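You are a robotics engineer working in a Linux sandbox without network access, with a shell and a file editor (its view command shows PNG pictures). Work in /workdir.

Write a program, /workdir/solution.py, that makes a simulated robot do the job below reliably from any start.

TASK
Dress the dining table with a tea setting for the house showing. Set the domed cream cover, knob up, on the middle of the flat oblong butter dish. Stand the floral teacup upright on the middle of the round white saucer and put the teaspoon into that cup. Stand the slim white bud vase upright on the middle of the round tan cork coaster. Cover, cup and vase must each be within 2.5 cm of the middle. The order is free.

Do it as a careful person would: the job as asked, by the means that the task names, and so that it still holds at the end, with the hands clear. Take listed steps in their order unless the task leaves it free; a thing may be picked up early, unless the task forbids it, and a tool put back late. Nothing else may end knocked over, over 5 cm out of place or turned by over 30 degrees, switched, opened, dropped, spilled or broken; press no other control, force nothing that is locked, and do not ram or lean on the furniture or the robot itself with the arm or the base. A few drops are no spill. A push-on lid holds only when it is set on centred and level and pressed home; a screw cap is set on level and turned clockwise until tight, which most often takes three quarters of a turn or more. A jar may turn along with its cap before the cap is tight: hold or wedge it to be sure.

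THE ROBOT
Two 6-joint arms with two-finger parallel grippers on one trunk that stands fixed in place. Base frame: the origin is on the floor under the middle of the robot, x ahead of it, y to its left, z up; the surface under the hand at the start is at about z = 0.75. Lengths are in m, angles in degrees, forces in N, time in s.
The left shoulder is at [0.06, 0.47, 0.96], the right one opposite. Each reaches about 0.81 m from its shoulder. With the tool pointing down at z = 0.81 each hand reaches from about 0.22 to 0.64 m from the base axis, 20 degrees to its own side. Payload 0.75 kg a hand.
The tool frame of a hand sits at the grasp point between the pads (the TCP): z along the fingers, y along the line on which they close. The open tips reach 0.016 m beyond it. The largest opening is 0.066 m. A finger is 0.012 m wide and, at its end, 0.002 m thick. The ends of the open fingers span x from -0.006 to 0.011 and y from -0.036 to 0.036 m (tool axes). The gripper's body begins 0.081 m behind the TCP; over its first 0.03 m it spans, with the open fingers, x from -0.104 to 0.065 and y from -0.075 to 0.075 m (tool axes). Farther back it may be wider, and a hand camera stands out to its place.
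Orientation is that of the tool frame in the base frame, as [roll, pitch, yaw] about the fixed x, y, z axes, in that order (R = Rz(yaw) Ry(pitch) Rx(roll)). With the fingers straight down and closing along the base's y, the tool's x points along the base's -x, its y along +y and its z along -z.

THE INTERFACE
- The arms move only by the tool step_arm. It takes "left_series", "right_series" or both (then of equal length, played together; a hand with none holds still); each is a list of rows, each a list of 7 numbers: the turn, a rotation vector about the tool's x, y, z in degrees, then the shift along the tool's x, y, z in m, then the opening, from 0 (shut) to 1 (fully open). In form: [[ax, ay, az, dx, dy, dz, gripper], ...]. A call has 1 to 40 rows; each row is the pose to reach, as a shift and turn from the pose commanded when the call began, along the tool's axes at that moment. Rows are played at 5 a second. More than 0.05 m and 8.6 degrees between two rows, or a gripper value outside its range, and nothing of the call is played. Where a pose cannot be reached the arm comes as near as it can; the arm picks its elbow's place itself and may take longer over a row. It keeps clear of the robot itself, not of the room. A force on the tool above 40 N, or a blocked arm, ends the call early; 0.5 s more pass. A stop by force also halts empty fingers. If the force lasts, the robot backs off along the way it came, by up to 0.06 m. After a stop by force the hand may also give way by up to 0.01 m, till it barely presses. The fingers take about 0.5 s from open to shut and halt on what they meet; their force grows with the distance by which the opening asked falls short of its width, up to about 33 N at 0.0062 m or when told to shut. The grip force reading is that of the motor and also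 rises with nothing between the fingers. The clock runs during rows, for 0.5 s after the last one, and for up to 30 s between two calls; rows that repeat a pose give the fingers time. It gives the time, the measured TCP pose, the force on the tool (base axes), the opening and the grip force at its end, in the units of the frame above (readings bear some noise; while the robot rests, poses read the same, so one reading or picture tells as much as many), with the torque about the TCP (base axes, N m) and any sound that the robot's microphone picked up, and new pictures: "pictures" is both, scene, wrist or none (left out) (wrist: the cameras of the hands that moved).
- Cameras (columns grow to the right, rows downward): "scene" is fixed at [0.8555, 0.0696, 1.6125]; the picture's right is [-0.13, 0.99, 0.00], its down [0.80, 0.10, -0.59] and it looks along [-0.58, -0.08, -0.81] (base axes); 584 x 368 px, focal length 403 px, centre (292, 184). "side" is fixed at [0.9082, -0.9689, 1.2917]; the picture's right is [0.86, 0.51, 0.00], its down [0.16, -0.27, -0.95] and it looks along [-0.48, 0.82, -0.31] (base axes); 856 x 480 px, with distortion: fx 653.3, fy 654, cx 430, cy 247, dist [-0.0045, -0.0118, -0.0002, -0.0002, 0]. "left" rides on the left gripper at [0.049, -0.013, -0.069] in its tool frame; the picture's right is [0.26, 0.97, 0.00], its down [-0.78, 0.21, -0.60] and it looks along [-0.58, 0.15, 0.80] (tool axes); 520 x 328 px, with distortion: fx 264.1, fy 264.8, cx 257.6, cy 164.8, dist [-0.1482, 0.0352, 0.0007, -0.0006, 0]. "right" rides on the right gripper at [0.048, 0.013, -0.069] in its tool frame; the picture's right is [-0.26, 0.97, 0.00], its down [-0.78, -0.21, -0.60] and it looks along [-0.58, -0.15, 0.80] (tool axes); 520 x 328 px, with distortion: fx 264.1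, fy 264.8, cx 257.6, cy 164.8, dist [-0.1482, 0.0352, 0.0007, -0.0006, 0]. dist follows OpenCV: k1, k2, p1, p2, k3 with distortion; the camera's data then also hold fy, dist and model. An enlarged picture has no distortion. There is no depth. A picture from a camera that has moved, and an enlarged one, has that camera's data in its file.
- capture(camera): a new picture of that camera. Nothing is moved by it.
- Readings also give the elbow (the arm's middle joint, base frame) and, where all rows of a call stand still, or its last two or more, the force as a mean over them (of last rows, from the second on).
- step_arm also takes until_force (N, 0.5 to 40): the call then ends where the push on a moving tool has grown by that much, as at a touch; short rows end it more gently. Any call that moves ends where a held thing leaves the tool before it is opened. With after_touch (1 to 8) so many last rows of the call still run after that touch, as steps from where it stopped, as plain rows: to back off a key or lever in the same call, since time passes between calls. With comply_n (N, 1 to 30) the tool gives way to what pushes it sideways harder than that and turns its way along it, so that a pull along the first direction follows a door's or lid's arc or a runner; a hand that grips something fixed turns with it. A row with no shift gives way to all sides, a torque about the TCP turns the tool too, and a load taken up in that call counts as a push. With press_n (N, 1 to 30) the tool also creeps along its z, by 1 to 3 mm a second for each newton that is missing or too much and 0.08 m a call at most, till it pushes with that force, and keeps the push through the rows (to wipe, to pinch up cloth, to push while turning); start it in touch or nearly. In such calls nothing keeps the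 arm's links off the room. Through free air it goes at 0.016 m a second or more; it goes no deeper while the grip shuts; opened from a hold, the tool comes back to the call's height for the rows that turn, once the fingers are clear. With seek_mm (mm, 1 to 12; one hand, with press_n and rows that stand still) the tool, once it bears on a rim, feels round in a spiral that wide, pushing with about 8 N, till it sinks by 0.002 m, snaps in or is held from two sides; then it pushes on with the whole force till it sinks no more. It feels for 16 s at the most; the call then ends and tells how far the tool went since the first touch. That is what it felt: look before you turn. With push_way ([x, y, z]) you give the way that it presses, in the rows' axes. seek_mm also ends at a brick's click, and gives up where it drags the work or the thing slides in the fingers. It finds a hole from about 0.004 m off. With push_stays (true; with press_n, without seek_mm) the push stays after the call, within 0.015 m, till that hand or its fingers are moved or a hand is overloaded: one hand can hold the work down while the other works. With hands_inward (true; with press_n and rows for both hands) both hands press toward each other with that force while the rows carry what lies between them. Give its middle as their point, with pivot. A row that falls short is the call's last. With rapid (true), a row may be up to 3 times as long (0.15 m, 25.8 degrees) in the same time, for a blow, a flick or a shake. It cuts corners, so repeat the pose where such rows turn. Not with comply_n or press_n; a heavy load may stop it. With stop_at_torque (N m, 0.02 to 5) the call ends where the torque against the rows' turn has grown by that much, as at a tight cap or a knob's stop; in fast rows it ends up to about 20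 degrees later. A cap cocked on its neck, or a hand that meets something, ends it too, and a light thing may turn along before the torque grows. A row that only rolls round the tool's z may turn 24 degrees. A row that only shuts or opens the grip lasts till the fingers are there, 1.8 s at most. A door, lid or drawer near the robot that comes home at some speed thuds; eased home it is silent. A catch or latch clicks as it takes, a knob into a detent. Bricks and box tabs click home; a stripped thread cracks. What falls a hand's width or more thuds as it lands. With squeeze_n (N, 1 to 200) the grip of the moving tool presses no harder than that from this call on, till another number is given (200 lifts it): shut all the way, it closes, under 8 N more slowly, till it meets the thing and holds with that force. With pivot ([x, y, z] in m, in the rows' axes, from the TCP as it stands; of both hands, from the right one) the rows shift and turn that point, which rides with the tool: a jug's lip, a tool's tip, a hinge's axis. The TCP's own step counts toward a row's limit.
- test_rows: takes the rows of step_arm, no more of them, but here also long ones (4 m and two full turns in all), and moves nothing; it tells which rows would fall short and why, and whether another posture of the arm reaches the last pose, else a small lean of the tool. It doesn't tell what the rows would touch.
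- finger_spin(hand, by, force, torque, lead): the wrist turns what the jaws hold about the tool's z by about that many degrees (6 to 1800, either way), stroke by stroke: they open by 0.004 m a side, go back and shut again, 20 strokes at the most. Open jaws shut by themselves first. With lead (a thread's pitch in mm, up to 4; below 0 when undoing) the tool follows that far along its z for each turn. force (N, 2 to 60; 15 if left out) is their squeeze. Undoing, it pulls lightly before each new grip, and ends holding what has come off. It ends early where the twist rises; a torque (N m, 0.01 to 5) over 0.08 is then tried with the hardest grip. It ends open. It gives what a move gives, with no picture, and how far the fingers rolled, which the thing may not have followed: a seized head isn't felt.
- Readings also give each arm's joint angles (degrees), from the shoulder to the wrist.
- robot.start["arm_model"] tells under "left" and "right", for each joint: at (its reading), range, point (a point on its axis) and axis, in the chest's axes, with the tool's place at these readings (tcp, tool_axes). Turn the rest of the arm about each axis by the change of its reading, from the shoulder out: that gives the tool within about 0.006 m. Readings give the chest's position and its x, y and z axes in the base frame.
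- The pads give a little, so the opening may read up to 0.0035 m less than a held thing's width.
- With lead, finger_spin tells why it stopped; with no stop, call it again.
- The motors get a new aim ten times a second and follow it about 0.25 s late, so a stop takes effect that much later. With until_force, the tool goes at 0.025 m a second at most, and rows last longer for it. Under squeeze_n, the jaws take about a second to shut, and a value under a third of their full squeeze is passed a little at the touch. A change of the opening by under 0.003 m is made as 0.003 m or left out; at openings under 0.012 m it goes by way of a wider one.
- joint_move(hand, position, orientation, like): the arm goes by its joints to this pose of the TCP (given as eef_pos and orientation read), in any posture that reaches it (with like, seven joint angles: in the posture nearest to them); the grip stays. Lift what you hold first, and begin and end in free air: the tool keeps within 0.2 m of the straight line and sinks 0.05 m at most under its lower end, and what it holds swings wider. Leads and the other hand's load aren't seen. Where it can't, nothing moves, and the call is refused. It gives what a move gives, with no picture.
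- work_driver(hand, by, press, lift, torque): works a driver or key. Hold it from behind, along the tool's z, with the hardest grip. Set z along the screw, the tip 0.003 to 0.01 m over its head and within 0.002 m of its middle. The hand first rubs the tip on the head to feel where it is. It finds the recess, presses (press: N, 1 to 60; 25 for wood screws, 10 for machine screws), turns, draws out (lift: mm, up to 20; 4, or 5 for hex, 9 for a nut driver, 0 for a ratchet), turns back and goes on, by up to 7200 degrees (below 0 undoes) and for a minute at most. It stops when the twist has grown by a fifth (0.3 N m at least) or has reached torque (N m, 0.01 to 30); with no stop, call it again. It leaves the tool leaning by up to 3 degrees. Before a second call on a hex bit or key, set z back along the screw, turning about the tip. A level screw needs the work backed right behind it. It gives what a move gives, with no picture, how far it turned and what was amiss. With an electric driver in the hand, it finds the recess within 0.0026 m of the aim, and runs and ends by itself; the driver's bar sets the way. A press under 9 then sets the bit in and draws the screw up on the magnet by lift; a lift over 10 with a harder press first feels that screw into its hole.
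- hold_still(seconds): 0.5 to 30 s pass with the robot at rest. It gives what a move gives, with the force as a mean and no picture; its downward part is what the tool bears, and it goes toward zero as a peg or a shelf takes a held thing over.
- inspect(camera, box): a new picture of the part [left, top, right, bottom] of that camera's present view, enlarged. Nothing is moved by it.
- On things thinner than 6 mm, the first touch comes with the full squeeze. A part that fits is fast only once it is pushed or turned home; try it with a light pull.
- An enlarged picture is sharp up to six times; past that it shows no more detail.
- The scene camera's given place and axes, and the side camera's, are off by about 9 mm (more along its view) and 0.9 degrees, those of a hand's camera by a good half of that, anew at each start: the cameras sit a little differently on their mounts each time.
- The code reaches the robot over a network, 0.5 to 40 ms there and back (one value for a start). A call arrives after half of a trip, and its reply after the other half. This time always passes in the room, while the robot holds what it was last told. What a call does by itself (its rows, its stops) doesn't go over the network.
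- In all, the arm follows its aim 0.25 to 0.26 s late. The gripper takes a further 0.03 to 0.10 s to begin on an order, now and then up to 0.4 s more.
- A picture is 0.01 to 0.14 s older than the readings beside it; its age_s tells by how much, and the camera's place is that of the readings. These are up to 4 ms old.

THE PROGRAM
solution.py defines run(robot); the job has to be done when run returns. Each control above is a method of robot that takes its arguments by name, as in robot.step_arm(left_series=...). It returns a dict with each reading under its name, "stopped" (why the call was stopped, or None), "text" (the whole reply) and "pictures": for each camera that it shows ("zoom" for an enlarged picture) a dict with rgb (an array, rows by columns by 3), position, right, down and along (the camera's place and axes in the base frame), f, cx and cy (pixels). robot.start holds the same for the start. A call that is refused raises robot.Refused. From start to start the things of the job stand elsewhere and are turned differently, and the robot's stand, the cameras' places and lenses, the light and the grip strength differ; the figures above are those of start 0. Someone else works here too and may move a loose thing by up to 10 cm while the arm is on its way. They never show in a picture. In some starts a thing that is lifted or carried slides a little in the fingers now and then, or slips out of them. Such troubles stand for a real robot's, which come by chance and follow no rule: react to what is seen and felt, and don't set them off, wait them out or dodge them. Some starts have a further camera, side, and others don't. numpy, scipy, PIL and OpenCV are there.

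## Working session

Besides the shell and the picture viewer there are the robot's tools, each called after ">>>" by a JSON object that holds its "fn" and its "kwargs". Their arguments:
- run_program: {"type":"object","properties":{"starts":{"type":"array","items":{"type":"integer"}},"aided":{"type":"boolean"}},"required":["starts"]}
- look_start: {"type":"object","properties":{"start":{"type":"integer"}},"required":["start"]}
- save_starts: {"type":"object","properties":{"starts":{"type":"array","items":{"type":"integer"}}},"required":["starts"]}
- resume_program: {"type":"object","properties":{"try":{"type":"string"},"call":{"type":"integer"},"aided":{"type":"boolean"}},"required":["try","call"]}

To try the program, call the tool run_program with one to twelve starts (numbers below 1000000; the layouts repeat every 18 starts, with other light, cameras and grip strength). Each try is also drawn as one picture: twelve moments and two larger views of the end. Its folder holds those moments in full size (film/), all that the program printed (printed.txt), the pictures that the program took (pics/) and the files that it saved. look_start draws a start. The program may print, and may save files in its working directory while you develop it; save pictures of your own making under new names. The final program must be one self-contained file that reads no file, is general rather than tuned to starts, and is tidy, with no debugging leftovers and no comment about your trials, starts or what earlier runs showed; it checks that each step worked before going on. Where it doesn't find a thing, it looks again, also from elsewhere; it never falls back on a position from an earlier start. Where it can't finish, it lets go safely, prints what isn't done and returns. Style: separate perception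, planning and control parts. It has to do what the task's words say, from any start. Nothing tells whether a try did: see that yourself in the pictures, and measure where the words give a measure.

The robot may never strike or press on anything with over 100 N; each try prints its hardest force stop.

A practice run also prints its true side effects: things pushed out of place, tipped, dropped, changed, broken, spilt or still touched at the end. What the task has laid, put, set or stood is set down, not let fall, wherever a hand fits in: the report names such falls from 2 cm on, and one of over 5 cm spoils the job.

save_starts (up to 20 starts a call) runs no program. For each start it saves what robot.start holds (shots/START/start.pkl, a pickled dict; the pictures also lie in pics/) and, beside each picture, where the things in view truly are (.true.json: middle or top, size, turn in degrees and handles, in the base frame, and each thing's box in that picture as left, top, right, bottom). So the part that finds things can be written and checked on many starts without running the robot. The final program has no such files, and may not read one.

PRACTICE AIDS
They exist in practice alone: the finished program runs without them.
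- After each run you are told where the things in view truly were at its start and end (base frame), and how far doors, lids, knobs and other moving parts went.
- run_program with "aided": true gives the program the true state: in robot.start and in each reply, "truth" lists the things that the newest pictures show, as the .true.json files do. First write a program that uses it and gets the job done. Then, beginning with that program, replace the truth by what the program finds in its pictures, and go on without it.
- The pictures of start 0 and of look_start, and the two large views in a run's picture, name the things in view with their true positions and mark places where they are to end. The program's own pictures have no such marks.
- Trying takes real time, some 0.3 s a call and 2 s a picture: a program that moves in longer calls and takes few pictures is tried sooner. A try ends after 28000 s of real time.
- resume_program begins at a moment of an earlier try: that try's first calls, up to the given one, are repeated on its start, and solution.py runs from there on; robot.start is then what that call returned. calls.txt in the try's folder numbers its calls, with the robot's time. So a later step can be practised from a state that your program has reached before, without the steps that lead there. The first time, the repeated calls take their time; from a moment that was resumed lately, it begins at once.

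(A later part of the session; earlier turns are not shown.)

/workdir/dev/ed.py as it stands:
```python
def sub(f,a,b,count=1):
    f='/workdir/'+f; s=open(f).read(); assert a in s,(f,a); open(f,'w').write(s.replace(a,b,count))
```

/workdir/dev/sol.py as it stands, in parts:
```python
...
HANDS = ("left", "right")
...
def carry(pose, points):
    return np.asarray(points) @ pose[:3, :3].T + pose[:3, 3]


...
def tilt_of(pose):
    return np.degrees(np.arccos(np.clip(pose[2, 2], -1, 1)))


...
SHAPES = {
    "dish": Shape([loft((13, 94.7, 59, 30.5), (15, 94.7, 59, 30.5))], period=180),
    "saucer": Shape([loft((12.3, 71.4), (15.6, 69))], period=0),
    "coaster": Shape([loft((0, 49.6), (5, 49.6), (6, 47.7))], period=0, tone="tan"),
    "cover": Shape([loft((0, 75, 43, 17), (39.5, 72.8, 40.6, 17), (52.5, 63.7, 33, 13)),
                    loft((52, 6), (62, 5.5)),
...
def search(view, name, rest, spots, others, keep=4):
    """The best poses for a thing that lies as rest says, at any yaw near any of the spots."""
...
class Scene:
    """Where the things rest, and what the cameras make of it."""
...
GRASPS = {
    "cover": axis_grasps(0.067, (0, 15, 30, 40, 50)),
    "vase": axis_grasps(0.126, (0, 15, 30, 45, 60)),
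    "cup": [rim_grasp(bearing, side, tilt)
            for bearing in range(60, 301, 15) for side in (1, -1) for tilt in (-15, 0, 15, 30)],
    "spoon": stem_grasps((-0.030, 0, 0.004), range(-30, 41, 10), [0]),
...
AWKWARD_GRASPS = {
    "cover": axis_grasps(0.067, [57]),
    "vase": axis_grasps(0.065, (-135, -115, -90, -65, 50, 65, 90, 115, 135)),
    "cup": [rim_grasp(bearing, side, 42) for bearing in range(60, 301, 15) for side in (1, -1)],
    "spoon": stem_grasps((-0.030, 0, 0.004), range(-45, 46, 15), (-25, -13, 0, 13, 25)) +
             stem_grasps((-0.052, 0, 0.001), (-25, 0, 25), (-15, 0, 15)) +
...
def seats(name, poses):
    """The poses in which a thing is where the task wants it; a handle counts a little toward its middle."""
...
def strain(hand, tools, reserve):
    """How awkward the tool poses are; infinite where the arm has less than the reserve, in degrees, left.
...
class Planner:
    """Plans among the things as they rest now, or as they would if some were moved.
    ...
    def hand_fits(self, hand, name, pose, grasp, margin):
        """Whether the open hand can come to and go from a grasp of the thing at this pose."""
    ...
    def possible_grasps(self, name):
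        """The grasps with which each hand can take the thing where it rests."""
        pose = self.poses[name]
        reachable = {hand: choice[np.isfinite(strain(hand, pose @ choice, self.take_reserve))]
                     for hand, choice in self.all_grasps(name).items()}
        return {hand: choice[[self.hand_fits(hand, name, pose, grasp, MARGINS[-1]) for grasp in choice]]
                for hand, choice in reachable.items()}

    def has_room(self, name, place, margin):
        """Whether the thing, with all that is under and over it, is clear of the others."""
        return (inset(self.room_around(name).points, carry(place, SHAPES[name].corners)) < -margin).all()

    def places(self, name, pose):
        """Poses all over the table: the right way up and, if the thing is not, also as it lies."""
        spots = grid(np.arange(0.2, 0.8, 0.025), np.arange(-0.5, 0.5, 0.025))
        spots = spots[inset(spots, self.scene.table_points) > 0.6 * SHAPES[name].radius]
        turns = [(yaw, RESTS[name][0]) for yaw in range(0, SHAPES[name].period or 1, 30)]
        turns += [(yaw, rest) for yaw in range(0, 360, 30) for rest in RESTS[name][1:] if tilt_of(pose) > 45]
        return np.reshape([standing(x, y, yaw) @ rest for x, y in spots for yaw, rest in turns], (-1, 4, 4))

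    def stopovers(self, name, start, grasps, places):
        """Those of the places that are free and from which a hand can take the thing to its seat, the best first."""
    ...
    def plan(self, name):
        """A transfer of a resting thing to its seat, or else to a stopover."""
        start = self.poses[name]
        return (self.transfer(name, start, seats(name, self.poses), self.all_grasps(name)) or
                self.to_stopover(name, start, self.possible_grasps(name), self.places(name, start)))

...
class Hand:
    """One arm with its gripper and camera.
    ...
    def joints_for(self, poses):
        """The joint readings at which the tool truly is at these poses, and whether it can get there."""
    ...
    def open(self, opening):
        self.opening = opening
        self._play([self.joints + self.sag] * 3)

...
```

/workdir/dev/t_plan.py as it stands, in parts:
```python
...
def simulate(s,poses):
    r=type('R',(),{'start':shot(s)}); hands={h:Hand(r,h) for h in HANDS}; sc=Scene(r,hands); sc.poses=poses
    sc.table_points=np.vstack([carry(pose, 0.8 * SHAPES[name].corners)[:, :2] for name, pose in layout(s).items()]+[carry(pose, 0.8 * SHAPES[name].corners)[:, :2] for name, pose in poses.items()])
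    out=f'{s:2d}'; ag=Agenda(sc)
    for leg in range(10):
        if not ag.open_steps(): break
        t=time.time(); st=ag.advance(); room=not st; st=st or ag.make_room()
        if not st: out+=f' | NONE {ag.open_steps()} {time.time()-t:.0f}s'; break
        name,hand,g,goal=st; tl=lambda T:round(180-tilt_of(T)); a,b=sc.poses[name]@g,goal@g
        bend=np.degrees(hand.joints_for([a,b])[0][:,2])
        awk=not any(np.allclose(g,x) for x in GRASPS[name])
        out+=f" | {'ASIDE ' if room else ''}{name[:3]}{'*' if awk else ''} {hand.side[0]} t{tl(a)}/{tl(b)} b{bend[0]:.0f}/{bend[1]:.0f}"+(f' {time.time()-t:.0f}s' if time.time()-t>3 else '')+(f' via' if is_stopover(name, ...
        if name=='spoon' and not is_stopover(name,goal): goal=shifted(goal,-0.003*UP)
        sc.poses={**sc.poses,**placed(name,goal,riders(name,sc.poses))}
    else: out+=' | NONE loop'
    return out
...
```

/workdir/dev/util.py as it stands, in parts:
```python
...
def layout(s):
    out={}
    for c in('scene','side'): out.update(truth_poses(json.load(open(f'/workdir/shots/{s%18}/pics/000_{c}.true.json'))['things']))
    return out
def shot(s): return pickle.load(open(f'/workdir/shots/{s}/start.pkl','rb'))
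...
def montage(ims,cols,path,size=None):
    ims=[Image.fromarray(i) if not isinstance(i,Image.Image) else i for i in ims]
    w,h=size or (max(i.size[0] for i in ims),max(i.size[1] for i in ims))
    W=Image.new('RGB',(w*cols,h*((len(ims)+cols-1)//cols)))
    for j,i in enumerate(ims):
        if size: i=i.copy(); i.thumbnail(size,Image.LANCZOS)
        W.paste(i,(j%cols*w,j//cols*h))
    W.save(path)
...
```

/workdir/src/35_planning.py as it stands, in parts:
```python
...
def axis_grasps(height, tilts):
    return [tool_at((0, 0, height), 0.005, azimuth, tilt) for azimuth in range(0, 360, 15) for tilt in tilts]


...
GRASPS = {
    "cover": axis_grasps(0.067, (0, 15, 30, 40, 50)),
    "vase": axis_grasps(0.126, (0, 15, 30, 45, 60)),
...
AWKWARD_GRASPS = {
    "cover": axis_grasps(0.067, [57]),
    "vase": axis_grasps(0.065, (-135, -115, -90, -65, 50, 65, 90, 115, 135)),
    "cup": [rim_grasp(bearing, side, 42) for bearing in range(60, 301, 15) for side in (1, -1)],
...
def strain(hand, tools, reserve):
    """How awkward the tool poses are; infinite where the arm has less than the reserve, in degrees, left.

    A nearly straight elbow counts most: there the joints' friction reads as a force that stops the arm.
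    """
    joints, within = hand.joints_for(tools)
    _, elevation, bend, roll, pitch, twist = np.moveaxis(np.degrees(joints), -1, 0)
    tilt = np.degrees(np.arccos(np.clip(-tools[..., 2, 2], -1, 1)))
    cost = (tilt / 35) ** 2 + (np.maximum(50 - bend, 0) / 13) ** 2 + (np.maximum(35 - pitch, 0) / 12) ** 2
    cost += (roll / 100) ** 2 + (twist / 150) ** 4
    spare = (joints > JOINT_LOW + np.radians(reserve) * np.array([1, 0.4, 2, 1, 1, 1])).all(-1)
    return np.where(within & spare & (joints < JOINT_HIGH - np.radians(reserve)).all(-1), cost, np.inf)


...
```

```bash
cd /workdir && export OMP_NUM_THREADS=1 && cat > /tmp/p.py <<'EOF'
import sys; sys.path.insert(0,'/workdir/dev')
from util import *
import sol
sol.true_mount=lambda p,m,o:m
np.set_printoptions(suppress=True,precision=2,linewidth=200)
for s in (7,9,13,15):
    r=type('R',(),{'start':shot(s)}); hands={h:Hand(r,h) for h in HANDS}; sc=Scene(r,hands); sc.poses=layout(s)
    sc.table_points=np.vstack([carry(pose, 0.8 * SHAPES[name].corners)[:, :2] for name, pose in sc.poses.items()])
    print(s,{k:v[:2,3] for k,v in sc.poses.items()})
    P=Planner(sc,7,15,False); goals=seats('cover',sc.poses); G=np.array(GRASPS['cover']+AWKWARD_GRASPS['cover'])
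    for h in hands.values():
        c=strain(h,goals[:1,None]@G,3)[0]; out=[]
        for i in np.argsort(c)[:7]:
            if np.isfinite(c[i]): q=np.degrees(h.joints_for(goals[0]@G[i])[0]).round(); out.append((round(180-tilt_of(G[i])),q[1],q[2],q[4],P.hand_fits(h,'cover',goals[0],G[i],0.012)))
        print('  ',h.side,[' '.join(str(int(x)) for x in o) for o in out])
    st=sc.poses['cover']; places=P.places('cover',st); print('   places',len(places),'free',sum(P.has_room('cover',p,0.012) for p in places),'stopovers',len(list(P.stopovers('cover',st,P.possible_grasps('cover'),places))))
EOF
python3 /tmp/p.py
```

```text
7 {'cover': array([0.54, 0.19]), 'cup': array([0.37, 0.14]), 'spoon': array([ 0.35, -0.16]), 'vase': array([ 0.56, -0.22]), 'saucer': array([ 0.36, -0.02]), 'coaster': array([ 0.43, -0.27]), 'dish': array([ 0.57, -0.06])}
   left ['50 14 29 26 1', '50 13 27 28 1', '57 13 30 28 1', '57 16 37 17 1']
   right ['30 27 46 41 1', '30 26 45 43 1', '30 26 44 44 1', '40 28 51 38 1', '40 27 50 40 1', '30 23 39 51 1', '30 23 38 52 1']
   places 738 free 30 stopovers 1
9 {'cover': array([0.7 , 0.13]), 'cup': array([0.41, 0.16]), 'spoon': array([ 0.32, -0.17]), 'vase': array([ 0.59, -0.19]), 'coaster': array([ 0.44, -0.23]), 'saucer': array([ 0.44, -0.01]), 'dish': array([ 0.59, -0.04])}
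   left ['50 16 32 23 1', '50 14 28 30 1', '57 16 36 22 1', '50 13 27 32 1', '57 16 38 20 1']
   right ['40 26 48 30 1', '40 26 48 29 1', '40 24 43 37 1', '40 23 42 39 1', '50 26 53 29 1', '50 21 43 42 0', '30 20 31 49 1']
   places 834 free 12 stopovers 0
13 {'cover': array([0.64, 0.29]), 'cup': array([0.33, 0.14]), 'spoon': array([ 0.33, -0.21]), 'vase': array([ 0.55, -0.32]), 'coaster': array([ 0.44, -0.28]), 'saucer': array([0.43, 0.  ]), 'dish': array([ 0.59, -0.04])}
   left ['50 16 33 23 1', '50 14 29 30 1', '57 16 37 22 1', '50 13 27 31 1', '57 16 38 20 1']
   right ['40 26 47 30 1', '40 26 48 29 1', '40 24 43 37 1', '40 23 42 39 1', '50 26 52 29 1', '50 21 43 42 1', '30 19 31 49 1']
   places 1104 free 175 stopovers 0
15 {'cover': array([0.59, 0.31]), 'cup': array([0.53, 0.17]), 'spoon': array([ 0.38, -0.02]), 'vase': array([ 0.6 , -0.28]), 'saucer': array([0.36, 0.13]), 'coaster': array([ 0.42, -0.29]), 'dish': array([ 0.61, -0.01])}
   left ['50 17 34 25 1', '50 17 36 22 1', '57 16 37 25 1', '50 14 29 33 1', '57 13 32 33 1', '57 19 42 15 1', '50 10 22 40 1']
   right ['50 20 41 26 1', '50 21 43 23 1', '40 17 30 37 1', '57 17 39 34 1', '50 16 32 39 1', '57 15 35 38 1', '50 22 45 17 1']
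   places 1044 free 56 stopovers 0
```

```bash
cd /workdir && export OMP_NUM_THREADS=1 && cat > /tmp/e5.py <<'EOF'
import sys; sys.path.insert(0,'/workdir/dev')
from ed import sub
sub('src/35_planning.py','"cover": axis_grasps(0.067, (0, 15, 30, 40, 50)),','"cover": axis_grasps(0.067, (0, 15, 30, 40, 50, 57)),')
sub('src/35_planning.py','''    "cover": axis_grasps(0.067, [57]),
''','''    "cover": [],
''')
sub('src/35_planning.py','''    cost += (roll / 100) ** 2 + (twist / 150) ** 4
''','''    cost += (np.maximum(38 - bend, 0) / 3) ** 2 + (roll / 100) ** 2 + (twist / 150) ** 4
''')
sub('src/35_planning.py','np.array([1, 0.4, 2, 1, 1, 1])','np.array([1, 0.3, 2, 1, 0.5, 1])')
sub('dev/t_plan.py','''b{bend[0]:.0f}/{bend[1]:.0f}''','''b{bend[0]:.0f}/{bend[1]:.0f} p{np.degrees(hand.joints_for([a,b])[0][:,4].min()):.0f}''')
EOF
python3 /tmp/e5.py && python3 dev/build.py x_debug && python3 dev/t_plan.py plain 0 18 | cut -c1-170
```

```text
  0 | cov l t50/50 b80/39 p36 | cup l t10/10 b105/56 p45 | spo l t30/15 b43/54 p65 | vas r t0/0 b57/92 p61
  1 | cov l t40/40 b86/46 p30 | cup l t10/10 b111/54 p41 | spo r t0/45 b79/55 p44 | vas r t30/30 b58/101 p38
  2 | cov l t30/30 b66/58 p37 via | cov r t30/30 b42/53 p44 | cup l t10/10 b102/64 p39 | spo r t10/35 b94/69 p34 | vas r t0/0 b54/99 p59
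  3 | cov l t30/30 b89/46 p35 | cup l t10/10 b107/56 p46 | spo l t20/25 b45/49 p61 | vas r t0/0 b71/101 p58
  4 | cov l t40/40 b92/43 p29 | cup l t10/10 b110/64 p46 | spo r t0/45 b53/43 p42 | vas r t0/0 b59/88 p63
  5 | cov l t0/0 b53/44 p70 via | cov r t50/50 b43/54 p28 | cup l t10/10 b98/70 p48 | spo r t20/25 b102/48 p31 | vas r t0/0 b63/113 p55
  6 | cov l t30/30 b46/72 p32 via | cov r t30/30 b50/49 p40 | cup l t10/10 b57/61 p59 via | cup r t10/10 b51/88 p44 | spo r t10/35 b114/51 p28 | vas r t15/15 b53/99 p43
  7 | cov l t15/15 b63/51 p52 via | cov r t40/40 b32/38 p41 | cup l t10/10 b95/52 p43 | spo r t10/35 b77/73 p33 | vas r t15/15 b60/100 p42
  8 | cov l t0/0 b67/53 p63 via | cov r t40/40 b44/50 p30 | cup l t10/10 b114/53 p40 | spo r t10/35 b63/70 p39 | vas r t15/15 b60/107 p40
  9 | cov l t50/50 b32/32 p23 | cup l t10/10 b95/52 p41 | spo r t10/35 b105/55 p35 | vas r t15/15 b46/93 p45
 10 | cov l t40/40 b62/43 p37 | cup l t10/10 b83/52 p56 | spo r t10/35 b58/48 p36 | vas r t30/30 b55/110 p36
 11 | cov l t57/57 b92/44 p21 | cup l t10/10 b106/55 p46 | spo r t0/45 b69/56 p56 | vas r t0/0 b68/101 p58
 12 | cov l t30/30 b87/50 p37 | cup l t10/10 b120/85 p43 | spo l t0/45 b59/67 p61 | vas r t30/30 b40/92 p33
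 13 | cov l t57/57 b69/37 p22 | cup l t10/10 b104/51 p39 | spo r t0/45 b110/47 p35 | vas r t0/0 b58/85 p63
 14 | cov l t30/30 b70/50 p40 | cup l t10/10 b96/52 p53 | spo l t20/25 b51/57 p59 | vas r t15/15 b46/100 p43
 15 | cov l t40/40 b77/40 p31 via | cov r t50/50 b84/41 p26 | cup l t10/10 b50/76 p62 | spo l t0/45 b43/66 p69 | vas r t15/15 b57/103 p41
 16 | cov l t30/30 b90/41 p34 | cup l t10/10 b124/55 p40 | spo l t20/25 b52/60 p59 | vas r t0/0 b68/96 p60
 17 | cov l t57/57 b65/40 p22 | cup l t10/10 b101/50 p42 | spo r t0/45 b68/55 p56 | vas r t45/45 b46/114 p39
```

>>> {"fn": "run_program", "kwargs": {"starts": [31,33,35,43,45,47], "aided": true}}

```text
start 31: the program ran to its end; ended at 347 s after 221 calls; force stops 0; side effects: none; picture: runs/017_start31/film.png
truly, at the start (base frame, m): butter dish lid middle [0.642, 0.286, 0.787], turned 90.0 degrees; butter dish top [0.59, -0.041, 0.756], turned 90.0 degrees; floral teacup middle [0.349, 0.145, 0.783], turned 0.0 degrees; saucer top [0.434, 0.002, 0.755], turned 85.0 degrees; teaspoon middle [0.326, -0.213, 0.757], turned 71.0 degrees; bud vase middle [0.549, -0.316, 0.825], turned -99.0 degrees; coaster top [0.439, -0.277, 0.756], turned 177.0 degrees; gold-rimmed saucer middle [0.434, 0.002, 0.759], turned 85.0 degrees; coaster middle [0.439, -0.277, 0.753], turned 177.0 degrees
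truly, at the end (base frame, m): butter dish lid middle [0.59, -0.04, 0.794], turned 90.0 degrees; butter dish top [0.59, -0.041, 0.756], turned 90.0 degrees; floral teacup middle [0.446, 0.0, 0.788], turned -4.0 degrees; saucer top [0.434, 0.002, 0.755], turned 85.0 degrees; teaspoon middle [0.46, -0.016, 0.812], turned 145.0 degrees; bud vase middle [0.438, -0.278, 0.831], turned -111.0 degrees; coaster top [0.439, -0.277, 0.756], turned 177.0 degrees; coaster middle [0.439, -0.277, 0.753], turned 177.0 degrees
the left arm stopped: stopped in row 9 (left hand): the held thing left the tool; the commanded pose is now the measured one
the cover has slipped from the fingers
the table has changed on the way to the spoon
done: set the cover on the butter dish
done: stand the cup on the saucer
done: put the spoon into the cup
done: stand the vase on the coaster
end: cover 1 cup 2 spoon 21 vase 1
looks 41 cpu 105

start 33: the program ran to its end; ended at 446 s after 262 calls; force stops 0; side effects: none; picture: runs/017_start33/film.png
truly, at the start (base frame, m): butter dish lid middle [0.592, 0.312, 0.787], turned 90.0 degrees; butter dish top [0.609, -0.013, 0.756], turned 98.0 degrees; floral teacup middle [0.545, 0.172, 0.783], turned 0.0 degrees; saucer top [0.359, 0.133, 0.755], turned 98.0 degrees; teaspoon middle [0.384, -0.019, 0.757], turned -23.0 degrees; bud vase middle [0.596, -0.276, 0.825], turned 33.0 degrees; coaster top [0.424, -0.291, 0.756], turned 165.0 degrees; coaster middle [0.424, -0.291, 0.753], turned 165.0 degrees; gold-rimmed saucer middle [0.359, 0.133, 0.759], turned 98.0 degrees; butter dish middle [0.609, -0.013, 0.758], turned 98.0 degrees
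truly, at the end (base frame, m): butter dish lid middle [0.613, -0.013, 0.794], turned -83.0 degrees; butter dish top [0.609, -0.013, 0.756], turned 98.0 degrees; floral teacup middle [0.372, 0.132, 0.788], turned 4.0 degrees; saucer top [0.359, 0.133, 0.755], turned 98.0 degrees; teaspoon middle [0.332, 0.144, 0.81], turned -25.0 degrees; bud vase middle [0.42, -0.292, 0.831], turned 39.0 degrees; coaster top [0.424, -0.291, 0.756], turned 165.0 degrees; coaster middle [0.424, -0.291, 0.753], turned 165.0 degrees
the left arm stopped: stopped in row 8 (left hand): the held thing left the tool; the commanded pose is now the measured one
the cover has slipped from the fingers
the right arm stopped: stopped in row 10 (right hand): the held thing left the tool; the commanded pose is now the measured one
the cover has slipped from the fingers
the table has changed on the way to the spoon
done: set the cover on the butter dish
done: stand the cup on the saucer
done: put the spoon into the cup
done: stand the vase on the coaster
end: cover 4 cup 2 spoon 42 vase 4
looks 53 cpu 124

start 35: the program ran to its end; ended at 348 s after 201 calls; force stops 0; side effects: none; picture: runs/017_start35/film.png
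truly, at the start (base frame, m): butter dish lid middle [0.65, 0.246, 0.787], turned 90.0 degrees; butter dish top [0.59, -0.032, 0.756], turned 90.0 degrees; floral teacup middle [0.414, 0.224, 0.783], turned 0.0 degrees; saucer top [0.34, -0.072, 0.755], turned 8.0 degrees; teaspoon middle [0.46, -0.19, 0.757], turned -85.0 degrees; bud vase middle [0.687, -0.213, 0.825], turned -49.0 degrees; coaster top [0.331, -0.247, 0.756], turned 78.0 degrees; gold-rimmed saucer middle [0.34, -0.072, 0.759], turned 8.0 degrees; coaster middle [0.331, -0.247, 0.753], turned 78.0 degrees; butter dish middle [0.59, -0.032, 0.758], turned 90.0 degrees
truly, at the end (base frame, m): butter dish lid middle [0.593, -0.029, 0.794], turned 90.0 degrees; butter dish top [0.59, -0.032, 0.756], turned 90.0 degrees; floral teacup middle [0.35, -0.071, 0.788], turned 4.0 degrees; saucer top [0.34, -0.072, 0.755], turned 8.0 degrees; teaspoon middle [0.308, -0.065, 0.81], turned -11.0 degrees; bud vase middle [0.329, -0.248, 0.831], turned -73.0 degrees; coaster top [0.331, -0.247, 0.756], turned 78.0 degrees; coaster middle [0.331, -0.247, 0.753], turned 78.0 degrees
the left arm stopped: stopped in row 22 (left hand): the held thing left the tool; the commanded pose is now the measured one
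the cover has slipped from the fingers
done: set the cover on the butter dish
done: stand the cup on the saucer
done: put the spoon into the cup
done: stand the vase on the coaster
end: cover 4 cup 4 spoon 42 vase 2
looks 38 cpu 87

start 43: the program ran to its end; ended at 387 s after 239 calls; force stops 0; side effects: none; picture: runs/017_start43/film.png
truly, at the start (base frame, m): butter dish lid middle [0.537, 0.187, 0.787], turned 90.0 degrees; butter dish top [0.574, -0.064, 0.756], turned 84.0 degrees; floral teacup middle [0.38, 0.136, 0.783], turned 0.0 degrees; saucer top [0.363, -0.024, 0.755], turned 103.0 degrees; teaspoon middle [0.347, -0.163, 0.757], turned -178.0 degrees; bud vase middle [0.564, -0.222, 0.825], turned 8.0 degrees; coaster top [0.428, -0.266, 0.756], turned 100.0 degrees; gold-rimmed saucer middle [0.363, -0.024, 0.759], turned 103.0 degrees; coaster middle [0.428, -0.266, 0.753], turned 100.0 degrees; butter dish middle [0.574, -0.064, 0.758], turned 84.0 degrees
truly, at the end (base frame, m): butter dish lid middle [0.585, -0.068, 0.798], turned 86.0 degrees; floral teacup middle [0.373, -0.024, 0.788], turned 10.0 degrees; saucer top [0.363, -0.024, 0.755], turned 103.0 degrees; teaspoon middle [0.387, -0.014, 0.81], turned -154.0 degrees; bud vase middle [0.428, -0.266, 0.831], turned 12.0 degrees; coaster top [0.428, -0.266, 0.756], turned 100.0 degrees; coaster middle [0.428, -0.266, 0.753], turned 100.0 degrees
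done: set the cover on the butter dish
done: stand the cup on the saucer
done: put the spoon into the cup
done: stand the vase on the coaster
end: cover 10 cup 5 spoon 17 vase 0
looks 49 cpu 95

start 45: the program ran to its end; ended at 450 s after 258 calls; force stops 1, the hardest at 40 N; side effects: none; picture: runs/017_start45/film.png
truly, at the start (base frame, m): butter dish lid middle [0.705, 0.13, 0.787], turned 90.0 degrees; butter dish top [0.59, -0.042, 0.756], turned 90.0 degrees; floral teacup middle [0.428, 0.163, 0.783], turned 0.0 degrees; saucer top [0.44, -0.012, 0.755], turned 0.0 degrees; teaspoon middle [0.321, -0.168, 0.757], turned 109.0 degrees; bud vase middle [0.587, -0.192, 0.825], turned 31.0 degrees; coaster top [0.444, -0.235, 0.756], turned 34.0 degrees; gold-rimmed saucer middle [0.44, -0.012, 0.759], turned 0.0 degrees; coaster middle [0.444, -0.235, 0.753], turned 34.0 degrees; butter dish middle [0.59, -0.042, 0.758], turned 90.0 degrees
truly, at the end (base frame, m): butter dish lid middle [0.588, -0.034, 0.794], turned 91.0 degrees; butter dish top [0.59, -0.042, 0.756], turned 91.0 degrees; floral teacup middle [0.45, -0.01, 0.788], turned 23.0 degrees; saucer top [0.44, -0.012, 0.755], turned 0.0 degrees; teaspoon middle [0.457, 0.007, 0.81], turned -129.0 degrees; bud vase middle [0.445, -0.234, 0.831], turned 22.0 degrees; coaster top [0.444, -0.235, 0.756], turned 34.0 degrees; coaster middle [0.444, -0.235, 0.753], turned 34.0 degrees
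the left arm stopped: stopped in row 7 (left hand): the held thing left the tool; the commanded pose is now the measured one
the cover has slipped from the fingers
the cover is not in the fingers as it was
the cover is not in the fingers as it was
the cover is not in the fingers as it was
the cover is not in the fingers as it was
the left arm stopped: stopped in row 5 (left hand): the force on the tool passed its limit at 40 N (the readings are from after the stop); the commanded pose is now the measured one
the table has changed on the way to the cup
done: set the cover on the butter dish
done: stand the cup on the saucer
done: put the spoon into the cup
done: stand the vase on the coaster
end: cover 8 cup 5 spoon 18 vase 1
looks 49 cpu 106

start 47: the program ran to its end; ended at 300 s after 181 calls; force stops 0; side effects: none; picture: runs/017_start47/film.png
truly, at the start (base frame, m): butter dish lid middle [0.562, 0.286, 0.787], turned 90.0 degrees; butter dish top [0.59, -0.02, 0.756], turned 90.0 degrees; floral teacup middle [0.332, 0.23, 0.783], turned 0.0 degrees; saucer top [0.338, 0.027, 0.755], turned 65.0 degrees; teaspoon middle [0.42, -0.1, 0.757], turned 0.0 degrees; bud vase middle [0.508, -0.289, 0.825], turned 77.0 degrees; coaster top [0.379, -0.3, 0.756], turned -12.0 degrees; gold-rimmed saucer middle [0.338, 0.027, 0.759], turned 65.0 degrees; coaster middle [0.379, -0.3, 0.753], turned -12.0 degrees; butter dish middle [0.59, -0.02, 0.758], turned 90.0 degrees
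truly, at the end (base frame, m): butter dish lid middle [0.591, -0.022, 0.794], turned 89.0 degrees; butter dish top [0.59, -0.02, 0.756], turned 90.0 degrees; floral teacup middle [0.35, 0.023, 0.788], turned -1.0 degrees; saucer top [0.338, 0.027, 0.755], turned 65.0 degrees; teaspoon middle [0.314, 0.043, 0.811], turned -49.0 degrees; bud vase middle [0.378, -0.3, 0.831], turned 77.0 degrees; coaster top [0.379, -0.3, 0.756], turned -12.0 degrees; coaster middle [0.379, -0.3, 0.753], turned -12.0 degrees
the table has changed on the way to the cup
done: set the cover on the butter dish
done: stand the cup on the saucer
done: put the spoon into the cup
done: stand the vase on the coaster
end: cover 2 cup 4 spoon 41 vase 1
looks 36 cpu 77
```

```bash
cd /workdir && for r in 017_start31 017_start33 017_start35 017_start45 014_start27; do echo == $r; grep -E "plan cover|shut|MOVED cover|STOPPED|grip|safest|open " runs/$r/log.txt | awk '/shut width [0-9]\./&&!/shut width 0.0/{exit} {print}' | sed 's/the commanded pose.*//; s/left corr \[[^]]*\]//; s/right corr \[[^]]*\]//' | cut -c1-150 | head -${N:-17}; done
```

```text
== 017_start31
[10 9s] plan cover none cpu 0.7
[10 9s] plan cover none cpu 0.7
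[10 9s] plan cover left goal [598. -34. 756.] tilt 57 q [-38.  16.  36. -54.  24.  64.] cpu 0.0
[23 60s] shut width 22.4 z 822.8 tips 57.5 sag [-0.   0.3 -0.2 -1.   0.4  0.2] cpu 0.0
[24 62s] MOVED cover [0.641, 0.286, 0.787] -> [0.637, 0.287, 0.794] yaw 90.0 90.0 tilt 1
[25 64s] MOVED cover [0.637, 0.287, 0.794] -> [0.639, 0.285, 0.806] yaw 90.0 90.0 tilt 1
[27 64s]      w 22.4 grip [ 1.1 -2.7  0.9] [0.6 1.3 0.5] tilt 2.6
[27 64s] safest_path heights 3 3 3 3 3 3 3 3 3 4 4 5 5 5 5 4 4 4 4 4 4 3 3 cpu 0.5
[28 68s] STOPPED stopped in row 9 (left hand): the held thing left the tool; 
[29 70s] shut width 0.0 z 860.7 tips 95.4 sag [0.  0.8 0.  0.  0.  0. ] cpu 0.0
[30 71s] open width 30.0 z 860.9 cpu 0.0
[40 78s] plan cover none cpu 0.6
[40 78s] plan cover none cpu 0.7
[40 78s] plan cover left goal [598. -35. 756.] tilt 57 q [-38.  15.  35. -53.  24.  62.] cpu 0.0
[52 104s] shut width 22.4 z 821.8 tips 56.5 sag [-0.1  0.  -0.1 -0.3 -0.2  0.3] cpu 0.0
[53 106s] MOVED cover [0.623, 0.251, 0.787] -> [0.618, 0.252, 0.795] yaw 90.0 90.0 tilt 2
[54 108s] MOVED cover [0.618, 0.252, 0.795] -> [0.624, 0.251, 0.809] yaw 90.0 93.0 tilt 3
== 017_start33
[7 10s] plan cover left goal [ 425. -125.  750.] tilt 50 q [-55.  22.  47. -39.  24.  54.] cpu 0.8
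[21 63s] shut width 22.3 z 821.7 tips 55.3 sag [-0.1  0.8  0.  -0.8 -0.7  0.2] cpu 0.0
[22 65s] MOVED cover [0.592, 0.312, 0.787] -> [0.589, 0.313, 0.799] yaw 90.0 90.0 tilt 1
[23 66s] MOVED cover [0.589, 0.313, 0.799] -> [0.591, 0.313, 0.807] yaw 90.0 90.0 tilt 0
[25 66s]      w 22.3 grip [-0.1 -1.  -0. ] [ 0.2 -0.9  0.3] tilt 0.7
[25 66s] safest_path heights 3 5 6 7 8 10 10 10 10 10 10 10 10 10 10 10 10 10 10 10 10 10 10 10 8 7 6 5 5 4 4 4 4 4 3 2 3 cpu 0.4
[26 70s] STOPPED stopped in row 8 (left hand): the held thing left the tool; 
[27 72s] shut width 0.0 z 914.4 tips 148.1 sag [0.  0.8 0.  0.  0.  0. ] cpu 0.0
[28 74s] open width 30.1 z 914.6 cpu 0.0
[35 82s] plan cover left goal [ 400. -125.  750.] tilt 40 q [-58.  23.  42. -16.  34.  30.] cpu 0.5
[48 109s] shut width 22.3 z 822.5 tips 55.1 sag [ 0.   0.2  0.1 -0.3  0.   0.2] cpu 0.0
[49 111s] MOVED cover [0.615, 0.312, 0.787] -> [0.61, 0.314, 0.799] yaw 103.0 103.0 tilt 1
[50 113s] MOVED cover [0.61, 0.314, 0.799] -> [0.614, 0.311, 0.809] yaw 103.0 103.0 tilt 1
[52 113s]      w 22.3 grip [-0.1 -1.2  0.2] [ 0.1 -1.2 -0.1] tilt 0.8
[52 113s] safest_path heights 3 5 6 7 8 10 10 10 10 10 10 10 10 10 10 10 10 10 10 10 10 10 10 10 10 8 7 6 5 4 4 4 4 4 3 3 3 cpu 0.6
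[56 125s]      w 21.1 grip [-0.8 -4.   0.3] [ 1.4 -0.1 -0.8] tilt 3.1
[59 127s]      w 21.1 grip [0.3 0.2 0.3] [ 0.1  0.2 -0.1] tilt 0.5
== 017_start35
[8 9s] plan cover left goal [595. -30. 756.] tilt 57 q [-38.  17.  39. -56.  24.  65.] cpu 0.0
[26 69s] shut width 22.5 z 821.1 tips 55.6 sag [-0.1  0.7 -0.  -1.   0.4 -0.1] cpu 0.0
[27 70s] MOVED cover [0.65, 0.246, 0.787] -> [0.645, 0.248, 0.787] yaw 90.0 90.0 tilt 0
[28 72s] MOVED cover [0.645, 0.248, 0.787] -> [0.646, 0.248, 0.791] yaw 90.0 91.0 tilt 1
[30 72s]      w 19.1 grip [-2.5 -1.9  2.2] [1.6 3.2 0.6] tilt 2.8
[30 72s] safest_path heights 3 3 3 3 3 3 4 5 5 5 5 5 5 5 4 4 4 4 4 3 3 cpu 0.5
[31 79s] STOPPED stopped in row 22 (left hand): the held thing left the tool; 
[32 81s] shut width 0.0 z 866.9 tips 101.4 sag [0.  0.8 0.  0.  0.  0. ] cpu 0.0
[33 82s] open width 30.0 z 868.0 cpu 0.0
[39 90s] plan cover right goal [595. -29. 756.] tilt 57 q [ 28.  21.  47.  73.  39. -93.] cpu 0.0
[56 119s] shut width 22.3 z 832.8 tips 65.7 sag [-0.   1.   0.8  0.6 -0.4 -0.7] cpu 0.0
[57 122s] MOVED cover [0.555, 0.051, 0.799] -> [0.549, 0.048, 0.814] yaw 87.0 88.0 tilt 8
[58 123s] MOVED cover [0.549, 0.048, 0.814] -> [0.555, 0.05, 0.836] yaw 88.0 87.0 tilt 9
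[60 123s]      w 22.3 grip [-0.  -0.7  0.2] [ 0.3 -1.5  0.2] tilt 7.2
[60 123s] safest_path heights 3 3 3 3 3 3 3 3 cpu 0.4
[63 127s]      w 20.4 grip [-5.4 -2.1 -1.8] [ 1.3  0.9 -2.6] tilt 2.7
[66 130s]      w 20.4 grip [ 0.7 -0.9 -1.1] [ 0.7  0.3 -0.4] tilt 1.5
== 017_start45
[8 9s] plan cover none cpu 0.2
[8 9s] plan cover none cpu 0.3
[8 9s] plan cover left goal [675. 125. 750.] tilt 50 q [-37.  20.  40.  51.  36. -67.] cpu 0.3
[24 71s] shut width 22.4 z 821.8 tips 55.4 sag [-0.2  1.   0.  -0.8  0.2 -0.3] cpu 0.0
[25 73s] MOVED cover [0.705, 0.13, 0.787] -> [0.7, 0.133, 0.788] yaw 90.0 90.0 tilt 1
[26 75s] MOVED cover [0.7, 0.133, 0.788] -> [0.703, 0.13, 0.803] yaw 90.0 90.0 tilt 1
[27 77s] MOVED cover [0.703, 0.13, 0.803] -> [0.706, 0.13, 0.81] yaw 90.0 90.0 tilt 2
[29 77s]      w 22.4 grip [ 0.  -2.3 -0.1] [-0.5  0.3  0.8] tilt 2.1
[29 77s] safest_path heights 3 3 3 3 3 3 3 cpu 0.5
[32 82s]      w 22.4 grip [-0.3  0.2 -0. ] [-0.1 -0.3  0. ] tilt 0.4
[37 87s]      w 22.4 grip [-0.5 -0.  -0.2] [ 0.1 -0.3 -0.2] tilt 0.3
[44 98s] open width 52.5 z 820.5 cpu 0.0
[51 109s] plan cover left goal [595. -47. 756.] tilt 57 q [-48.  17.  38.  51.  20. -56.] cpu 0.0
[69 139s] shut width 22.4 z 821.6 tips 56.2 sag [-0.2  1.4  0.1 -0.4 -0.1 -0.2] cpu 0.0
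[70 141s] MOVED cover [0.67, 0.13, 0.787] -> [0.665, 0.134, 0.793] yaw 120.0 120.0 tilt 1
[71 143s] MOVED cover [0.665, 0.134, 0.793] -> [0.671, 0.133, 0.787] yaw 120.0 120.0 tilt 0
[71 143s] STOPPED stopped in row 7 (left hand): the held thing left the tool; 
== 014_start27
[7 9s] plan cover none cpu 0.3
[7 9s] plan cover left goal [586. -46. 756.] tilt 50 q [-44.  16.  33.  -2.  22.   6.] cpu 0.0
[29 72s] shut width 22.4 z 821.7 cpu 0.0
[30 74s] MOVED cover [0.705, 0.13, 0.787] -> [0.699, 0.132, 0.787] yaw 90.0 90.0 tilt 0
[32 74s]      w 19.8 grip [-0.6 -1.1 -0.4] [11.1  0.4  7.1] tilt 0.3
[32 74s] safest_path heights 1 3 3 4 4 4 4 4 4 4 4 4 4 4 3 3 cpu 0.6
[33 77s] STOPPED stopped in row 4 (left hand): the held thing left the tool; 
[34 79s] shut width 0.0 z 859.4 cpu 0.0
[35 80s] open width 30.1 z 860.4 cpu 0.0
[42 88s] plan cover none cpu 0.2
[42 88s] plan cover left goal [586. -46. 756.] tilt 50 q [-44.  16.  33.  -2.  22.   6.] cpu 0.0
[54 112s] shut width 22.4 z 822.1 cpu 0.0
[55 114s] MOVED cover [0.696, 0.138, 0.787] -> [0.691, 0.142, 0.789] yaw 91.0 91.0 tilt 1
[57 114s]      w 22.4 grip [-0.5 -2.8  0.5] [ 0.7  0.8 -0.2] tilt 0.5
[57 114s] safest_path heights 1 3 3 4 4 4 4 4 4 4 4 4 4 4 3 3 cpu 0.5
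[60 120s]      w 22.4 grip [ 0.1 -0.1  0.1] [ 0.1 -0.1 -0.1] tilt 1.1
[63 122s]      w 22.4 grip [-0.  -0.   0.2] [-0.2  0.1  0.3] tilt 0.2
```

```bash
cd /workdir && cat > dev/t_carries.py <<'EOF'
import re,sys,glob,numpy as np
for d in sorted(sum((glob.glob(f'/workdir/runs/{p}*') for p in sys.argv[1:]),[])):
    try: L=open(d+'/log.txt').read().split('\n')
    except OSError: continue
    out=[]; cur=None; plan=None
    for l in L:
        m=re.search(r'\] plan (\w+) (left|right) .*tilt (\d+)',l)
        if m: plan=m
        m=re.search(r'shut width ([\d.]+)',l)
        if m and cur is None: w0=float(m[1])
        if 'pick_up ok' in l: cur=dict(n=plan[1][:3],t=plan[3],w=w0,w1=w0,s=0)
        m=re.search(r'w ([\d.]+) grip \[[^]]*\] \[([^]]*)\]',l)
        if m and cur: cur['w1']=float(m[1]); cur['s']+=np.array(m[2].split(),float)
        if cur and ('deliver' in l):
            s=np.linalg.norm(cur['s']); dw=cur['w1']-cur['w']
            out.append(f"{cur['n']}{cur['t']}"+(f" dw{dw:.1f}" if abs(dw)>0.35 else '')+(f" s{s:.0f}" if s>4.5 else '')+(' SLIP' if 'slipped' in l else '')); cur=None
    print(d.split('/')[-1],' | '.join(out))
EOF
python3 dev/t_carries.py 010 011 014 017; grep -E "^\[(2[6-9]|30) " runs/017_start35/log.txt | cut -c1-200
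```

```text
011_start13 cov50 dw-1.7 | cov40 | cup10 | spo45 SLIP | vas0 SLIP
011_start14 cov30 | cup10 | spo25 | vas15
011_start15 cov50 s5 | cup10 | spo44 s9 | vas15 dw1.4 s15
011_start16 cov30 | cup10 s5 SLIP | cup10 dw-0.6 | spo24 SLIP | vas0
011_start17 cov30 | cov40 | cup10 | spo35 | vas30
011_start25 cov15 | cov40 | cup10 | spo25 | vas15
011_start27 cov50 | cup10 | spo26 SLIP | spo26 | vas15
011_start28 cov40
014_start11 cov50 | cup10 | spo15 | vas0
014_start13 cov50 | cov40 | cup10 | spo45 s6 | vas0 dw2.7 s24
014_start16 cov30 | cup10 | spo24 s5 | vas0 dw1.4 s13
014_start27 cov50 dw-2.6 s13 SLIP | cov50 | cup10 | spo25 | vas15
014_start28 cov40 | cup10 | spo35 s20 | vas30
014_start29 cov50 | cup10 | spo45 | vas0
014_start30 cov30 | cup10 s13 | spo46 | vas30
014_start31 cov50 s6 | cov50 s5 | cov50 | spo55 | vas0 | cup10
017_start31 cov57 SLIP | cov57 s7 | cup10 | spo35 s12 | vas0
017_start33 cov50 SLIP | cov40 dw-1.2 | cov50 SLIP | cup10 s13 | spo35 | vas15 | cov50 s6
017_start35 cov57 dw-3.4 SLIP | cov57 dw-1.9 | cup10 | spo45 | vas45 dw-0.4
017_start43 cov15 | cov15 | cov57 s9 | cup10 | spo25 | vas15
017_start45 cov50 | cov57 SLIP | cov57 s58 | cup10 | spo26 | vas15
017_start47 cov50 s5 | cup10 | spo45 s7 | vas0
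[26 69s] shut width 22.5 z 821.1 tips 55.6 sag [-0.1  0.7 -0.  -1.   0.4 -0.1] cpu 0.0
[26 69s] pick_up ok cpu 2.8
[27 70s] MOVED cover [0.65, 0.246, 0.787] -> [0.645, 0.248, 0.787] yaw 90.0 90.0 tilt 0
[28 72s] MOVED cover [0.645, 0.248, 0.787] -> [0.646, 0.248, 0.791] yaw 90.0 91.0 tilt 1
[28 72s] reach miss [ 1.6 -0.8  7.5 -0.3 -1.  -0.1] cpu 0.0
[30 72s] LOOK 5 dis:99/99 sau:97/- coa:83/- vas:92/89 cup:67/- spo:84/- cov:90/-
[30 72s]     left corr [-0.2  0.  -0.5 -0.1 -0.  -0. ] w 19.1 grip [-2.5 -1.9  2.2] [1.6 3.2 0.6] tilt 2.8
[30 72s]     err [ 5.5  2.8 -0. ] cov[ 2.9  0.  11.4]t1
[30 72s] safest_path heights 3 3 3 3 3 3 4 5 5 5 5 5 5 5 4 4 4 4 4 3 3 cpu 0.5
```

```bash
cd /workdir && grep -h "safest" runs/014*/log.txt runs/017*/log.txt | awk '{m=0; for(i=5;i<=NF-2;i++) if($i>m) m=$i; print m, $5}' | sort -n | uniq -c | tr '\n' ';'; echo; awk '/\[71 143s\] STOPPED/{f=1} f' runs/017_start45/log.txt | grep -v "find\|MOVED\|SETBACK in bring" | sed -n 4,58p | cut -c1-170
```

```text
      1 3 2;      8 3 3;      3 4 1;      1 4 2;     21 4 3;     12 4 4;      1 5 1;      5 5 2;     10 5 3;      1 9 1;     12 9 2;      1 10 1;      2 10 3;
[72 145s] SETBACK in deliver the cover has slipped from the fingers
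[73 146s] open width 30.1 z 853.5 cpu 0.0
[79 157s] LOOK 13 dis:97/95/97/98 sau:96/97/96/96 coa:98/89/96/88 vas:82/89/86/82 cup:71/84/86/86 spo:81/62/73/78 cov:88/95/90/93
[79 157s]     left corr [-0.4 -0.2 -0.5  0.2  0.4  0.1] w 66.1
[79 157s]     right corr [-0.3 -0.   0.4 -0.  -0.   0. ] w 66.1
[79 157s]     err [ 5.5 -4.   0. ] 
[79 157s] plan cover none cpu 0.3
[79 157s] plan cover none cpu 0.4
[79 157s] plan cover left goal [595. -47. 756.] tilt 57 q [-48.  17.  38.  51.  19. -56.] cpu 0.0
[82 169s] LOOK 14 dis:96/- sau:96/- coa:98/- vas:82/- cup:72/- spo:81/- cov:91/-
[82 169s]     left corr [0. 0. 0. 0. 0. 0.] w 52.2
[82 169s]     err [ 5.5 -3.9 -0. ] 
[86 176s] reach miss [ 0.4 -0.   2.9 -0.2 -0.2  0.1] cpu 0.0
[88 176s] LOOK 15 dis:96/- sau:96/- coa:98/- vas:82/- cup:74/- spo:81/- cov:91/97
[88 176s]     left corr [ 0.2 -0.3 -0.7  0.3 -0.8  0.2] w 52.2
[88 176s]     err [ 5.4 -3.9  0. ] 
[90 181s] reach miss [-0.2 -0.4 -0.9 -0.2  0.1 -0.2] cpu 0.0
[92 181s] LOOK 16 dis:97/- sau:95/- coa:98/- vas:82/- cup:80/- spo:82/- cov:89/96
[92 181s]     left corr [-0.1  0.5  0.9 -0.5  0.3 -0.3] w 52.2
[92 181s]     err [ 5.4 -3.9  0. ] 
[94 185s] reach miss [-1.   0.3  0.4  0.2  0.2 -0.1] cpu 0.0
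[95 187s] shut width 22.4 z 821.6 tips 56.2 sag [-0.   0.1 -0.  -0.2  0.2  0.4] cpu 0.0
[95 187s] pick_up ok cpu 1.3
[97 190s] reach miss [ 0.1  0.   4.5 -0.3 -0.4 -0. ] cpu 0.0
[99 190s] LOOK 17 dis:97/- sau:96/- coa:98/- vas:82/- cup:77/- spo:81/- cov:86/92
[99 190s]     left corr [ 0.2  0.  -0.6  0.1  0.1  0.1] w 22.4 grip [-0.2 -2.5  0.2] [ 0.4 -0.1  0.1] tilt 2.0
[99 190s]     err [ 5.4 -3.9 -0. ] cov[-0.5 -0.7 -1.3]t1
[99 190s] safest_path heights 3 3 4 4 4 4 4 4 4 4 4 4 3 3 cpu 0.5
[102 196s] LOOK 18 dis:81/- sau:83/- coa:94/- vas:92/- cup:-/- spo:-/- cov:47/33
[102 196s]     left corr [-0.6  0.6 -0.  -0.  -0.1 -0.4] w 22.4 grip [ 4.1  9.4 -1.2] [ 5.  -6.3 34.7] tilt 9.8
[102 196s]     err [ 5.6 -3.5 -0. ] cov[ 17.4 -16.8 -26.2]t2
[102 196s] SETBACK in check_hold the cover is not in the fingers as it was
[103 199s] shut width 22.4 z 859.3 tips 93.7 sag [-0.   0.6 -0.3  0.5 -0.2 -0.6] cpu 0.0
[104 201s] reach miss [-0.  -1.2  5.5 -0.5 -0.  -0.2] cpu 0.0
[106 201s] LOOK 19 dis:82/- sau:70/- coa:98/- vas:84/- cup:72/- spo:92/- cov:46/26
[106 201s]     left corr [-0.4 -0.1  0.6 -0.4 -0.2 -0.2] w 22.4 grip [-0.8  2.6  6.8] [-7.3 12.8 12. ] tilt 12.4
[106 201s]     err [ 5.6 -3.5 -0. ] cov[ 36.  -12.7 -27. ]t1
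[106 201s] SETBACK in check_hold the cover is not in the fingers as it was
[107 204s] shut width 22.4 z 892.1 tips 126.5 sag [ 0.   0.8 -0.4 -0.  -0.3 -0.2] cpu 0.0
[108 206s] reach miss [ 0.6 -0.3 -1.1  0.1  0.3  0. ] cpu 0.0
[110 206s] LOOK 20 dis:85/- sau:68/- coa:86/- vas:85/81 cup:72/- spo:94/- cov:56/25
[110 206s]     left corr [ 0.   0.2 -0.6 -0.3 -0.1  0. ] w 22.4 grip [0.7 3.1 1. ] [6.6 1.1 6.2] tilt 14.5
[110 206s]     err [ 5.6 -3.5 -0. ] cov[ 38.1 -13.4 -35.9]t1
[110 206s] SETBACK in check_hold the cover is not in the fingers as it was
[111 209s] shut width 22.4 z 900.7 tips 135.1 sag [ 0.   0.6 -0.9 -0.5  0.1  0.3] cpu 0.0
[112 210s] reach miss [ 0.2  0.7  2.6 -0.1 -0.2  0.1] cpu 0.0
[114 210s] LOOK 21 dis:84/- sau:64/- coa:75/- vas:83/77 cup:71/- spo:94/- cov:49/31
[114 210s]     left corr [ 0.   1.  -0.4 -0.2  0.1  0. ] w 22.4 grip [-0.3 -0.1  3.3] [0.6 2.9 4.2] tilt 15.9
[114 210s]     err [ 5.6 -3.5 -0. ] cov[ 42.3 -11.4 -39.6]t1
[114 210s] SETBACK in check_hold the cover is not in the fingers as it was
[115 214s] shut width 22.4 z 910.3 tips 144.7 sag [ 0.   0.8 -0.7 -0.3  0.   0. ] cpu 0.0
[115 214s] safest_path heights 3 3 3 3 4 4 4 4 3 3 3 3 3 cpu 0.5
[116 216s] STOPPED stopped in row 5 (left hand): the force on the tool passed its limit at 40 N (the readings are from after the stop); the commanded pose is now the meas
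[116 216s] SETBACK in put_back the left arm stopped: stopped in row 5 (left hand): the force on the tool passed its limit at 40 N (the readings are from after the stop); 
[117 218s] shut width 22.4 z 881.2 tips 115.4 sag [0.  0.8 0.  0.  0.  0. ] cpu 0.0
```

```bash
cd /workdir && grep -v "find" runs/017_start43/log.txt | awk '/plan cover.*tilt 57/{f=1} f' | sed -n '1p;14,42p' | cut -c1-170; grep "plan cover" runs/017_start43/log.txt
```

```text
[84 148s] plan cover left goal [570. -65. 756.] tilt 57 q [-49.  16.  36.  39.  17. -44.] cpu 0.3
[100 176s] shut width 22.2 z 821.9 tips 56.6 sag [ 0.1  1.   0.1  0.5 -0.4 -0. ] cpu 0.0
[100 176s] pick_up ok cpu 2.6
[101 178s] MOVED cover [0.532, 0.177, 0.787] -> [0.529, 0.179, 0.804] yaw 29.0 29.0 tilt 1
[102 180s] MOVED cover [0.529, 0.179, 0.804] -> [0.532, 0.178, 0.812] yaw 29.0 29.0 tilt 0
[102 180s] reach miss [ 0.2 -0.   1.  -0.4 -0.   0.1] cpu 0.0
[104 180s] LOOK 21 dis:97/- sau:99/- coa:94/- vas:93/85 cup:81/- spo:75/- cov:99/92
[104 180s]     left corr [-1.3  0.  -0.5 -0.1  0.2  0.1] w 22.2 grip [ 0.8 -0.5  0.6] [ 0.9 -0.6  0.1] tilt 0.3
[104 180s]     err [-3.5 -0.6  0. ] cov[-3.1  0.  -2. ]
[104 180s] safest_path heights 3 3 3 3 4 5 5 5 5 5 5 5 5 4 4 4 4 3 cpu 0.4
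[107 188s] LOOK 22 dis:93/- sau:99/- coa:-/- vas:91/- cup:-/- spo:-/- cov:74/56
[107 188s]     left corr [ 1.2 -1.8  2.4 -0.4 -0.2  0.2] w 22.2 grip [ 1.7  4.1 -1.6] [ 2.9 -1.5 -5.6] tilt 4.4
[107 188s]     err [-4.1 -0.2 -0. ] cov[-5.3  0.5 -0.3]
[110 194s] reach miss [-0.  -0.9  1.2 -0.2 -0.2 -0.2] cpu 0.0
[112 194s] LOOK 23 dis:93/- sau:-/- coa:-/- vas:98/- cup:-/- spo:-/- cov:74/47
[112 194s]     left corr [ 0.2 -0.3  0.3  0.1 -0.1  0.3] w 22.2 grip [ 1.8  0.6 -0.2] [ 0.9 -0.4 -2.2] tilt 1.3
[112 194s]     err [-3.9 -0.2 -0. ] cov[-8.2  1.6 -0.4]t4
[112 194s] bring ok cpu 2.7
[117 202s] reach miss [-0.6  0.1 -1.1  0.2  0.2 -0.1] cpu 0.0
[119 205s] open width 52.2 z 832.2 cpu 0.0
[121 205s] LOOK 24 dis:93/- sau:-/- coa:-/- vas:96/- cup:-/- spo:-/- cov:70/42
[121 205s]     left corr [ 0.5  0.1  0.5  0.2 -0.2  0. ] w 52.2
[121 205s]     err [-3.8 -0.3 -0. ] cov[-9.5  0.  -4.4]t7
[121 205s] set_down ok cpu 1.2
[121 205s] deliver ok cpu 4.6
[126 218s] LOOK 25 dis:98/97/95 sau:98/98/97 coa:93/86/95 vas:93/89/89 cup:81/83/84 spo:73/76/85 cov:86/75/72
[126 218s]     left corr [-2.1 -0.3 -1.8  0.4 -0.2 -0.6] w 65.9
[126 218s]     right corr [-0.3  0.4  0.2 -0.  -0.  -0. ] w 65.9
[126 218s]     err [-3.4  0.2  0. ] cov[-0.6  0.6  0.1]t7
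[126 218s] plan cup left goal [356. -25. 755.] tilt 10 q [-52.  30.  50.  -9.  67. -20.] cpu 0.1
[7 10s] plan cover none cpu 0.8
[7 10s] plan cover left goal [500.  75. 750.] tilt 15 q [-40.  30.  49.  -5.  57.  23.] cpu 0.9
[45 91s] plan cover none cpu 0.7
[45 91s] plan cover none cpu 0.8
[45 91s] plan cover none cpu 0.9
[45 91s] plan cover left goal [525. 175. 750.] tilt 15 q [-31.  39.  66.  -4.  49.  18.] cpu 0.9
[84 148s] plan cover none cpu 0.8
[84 148s] plan cover none cpu 0.9
[84 148s] plan cover none cpu 1.0
[84 148s] plan cover left goal [570. -65. 756.] tilt 57 q [-49.  16.  36.  39.  17. -44.] cpu 0.3
```

```bash
cd /workdir && python3 - <<'EOF'
import sys; sys.path.insert(0,'/workdir/dev')
from util import *
montage([Image.open(f'runs/017_start{s}/look{n}.jpg') for s,n in ((45,17),(45,18),(43,22))],1,'/tmp/m.png')
EOF
```

```text
(no output)
```

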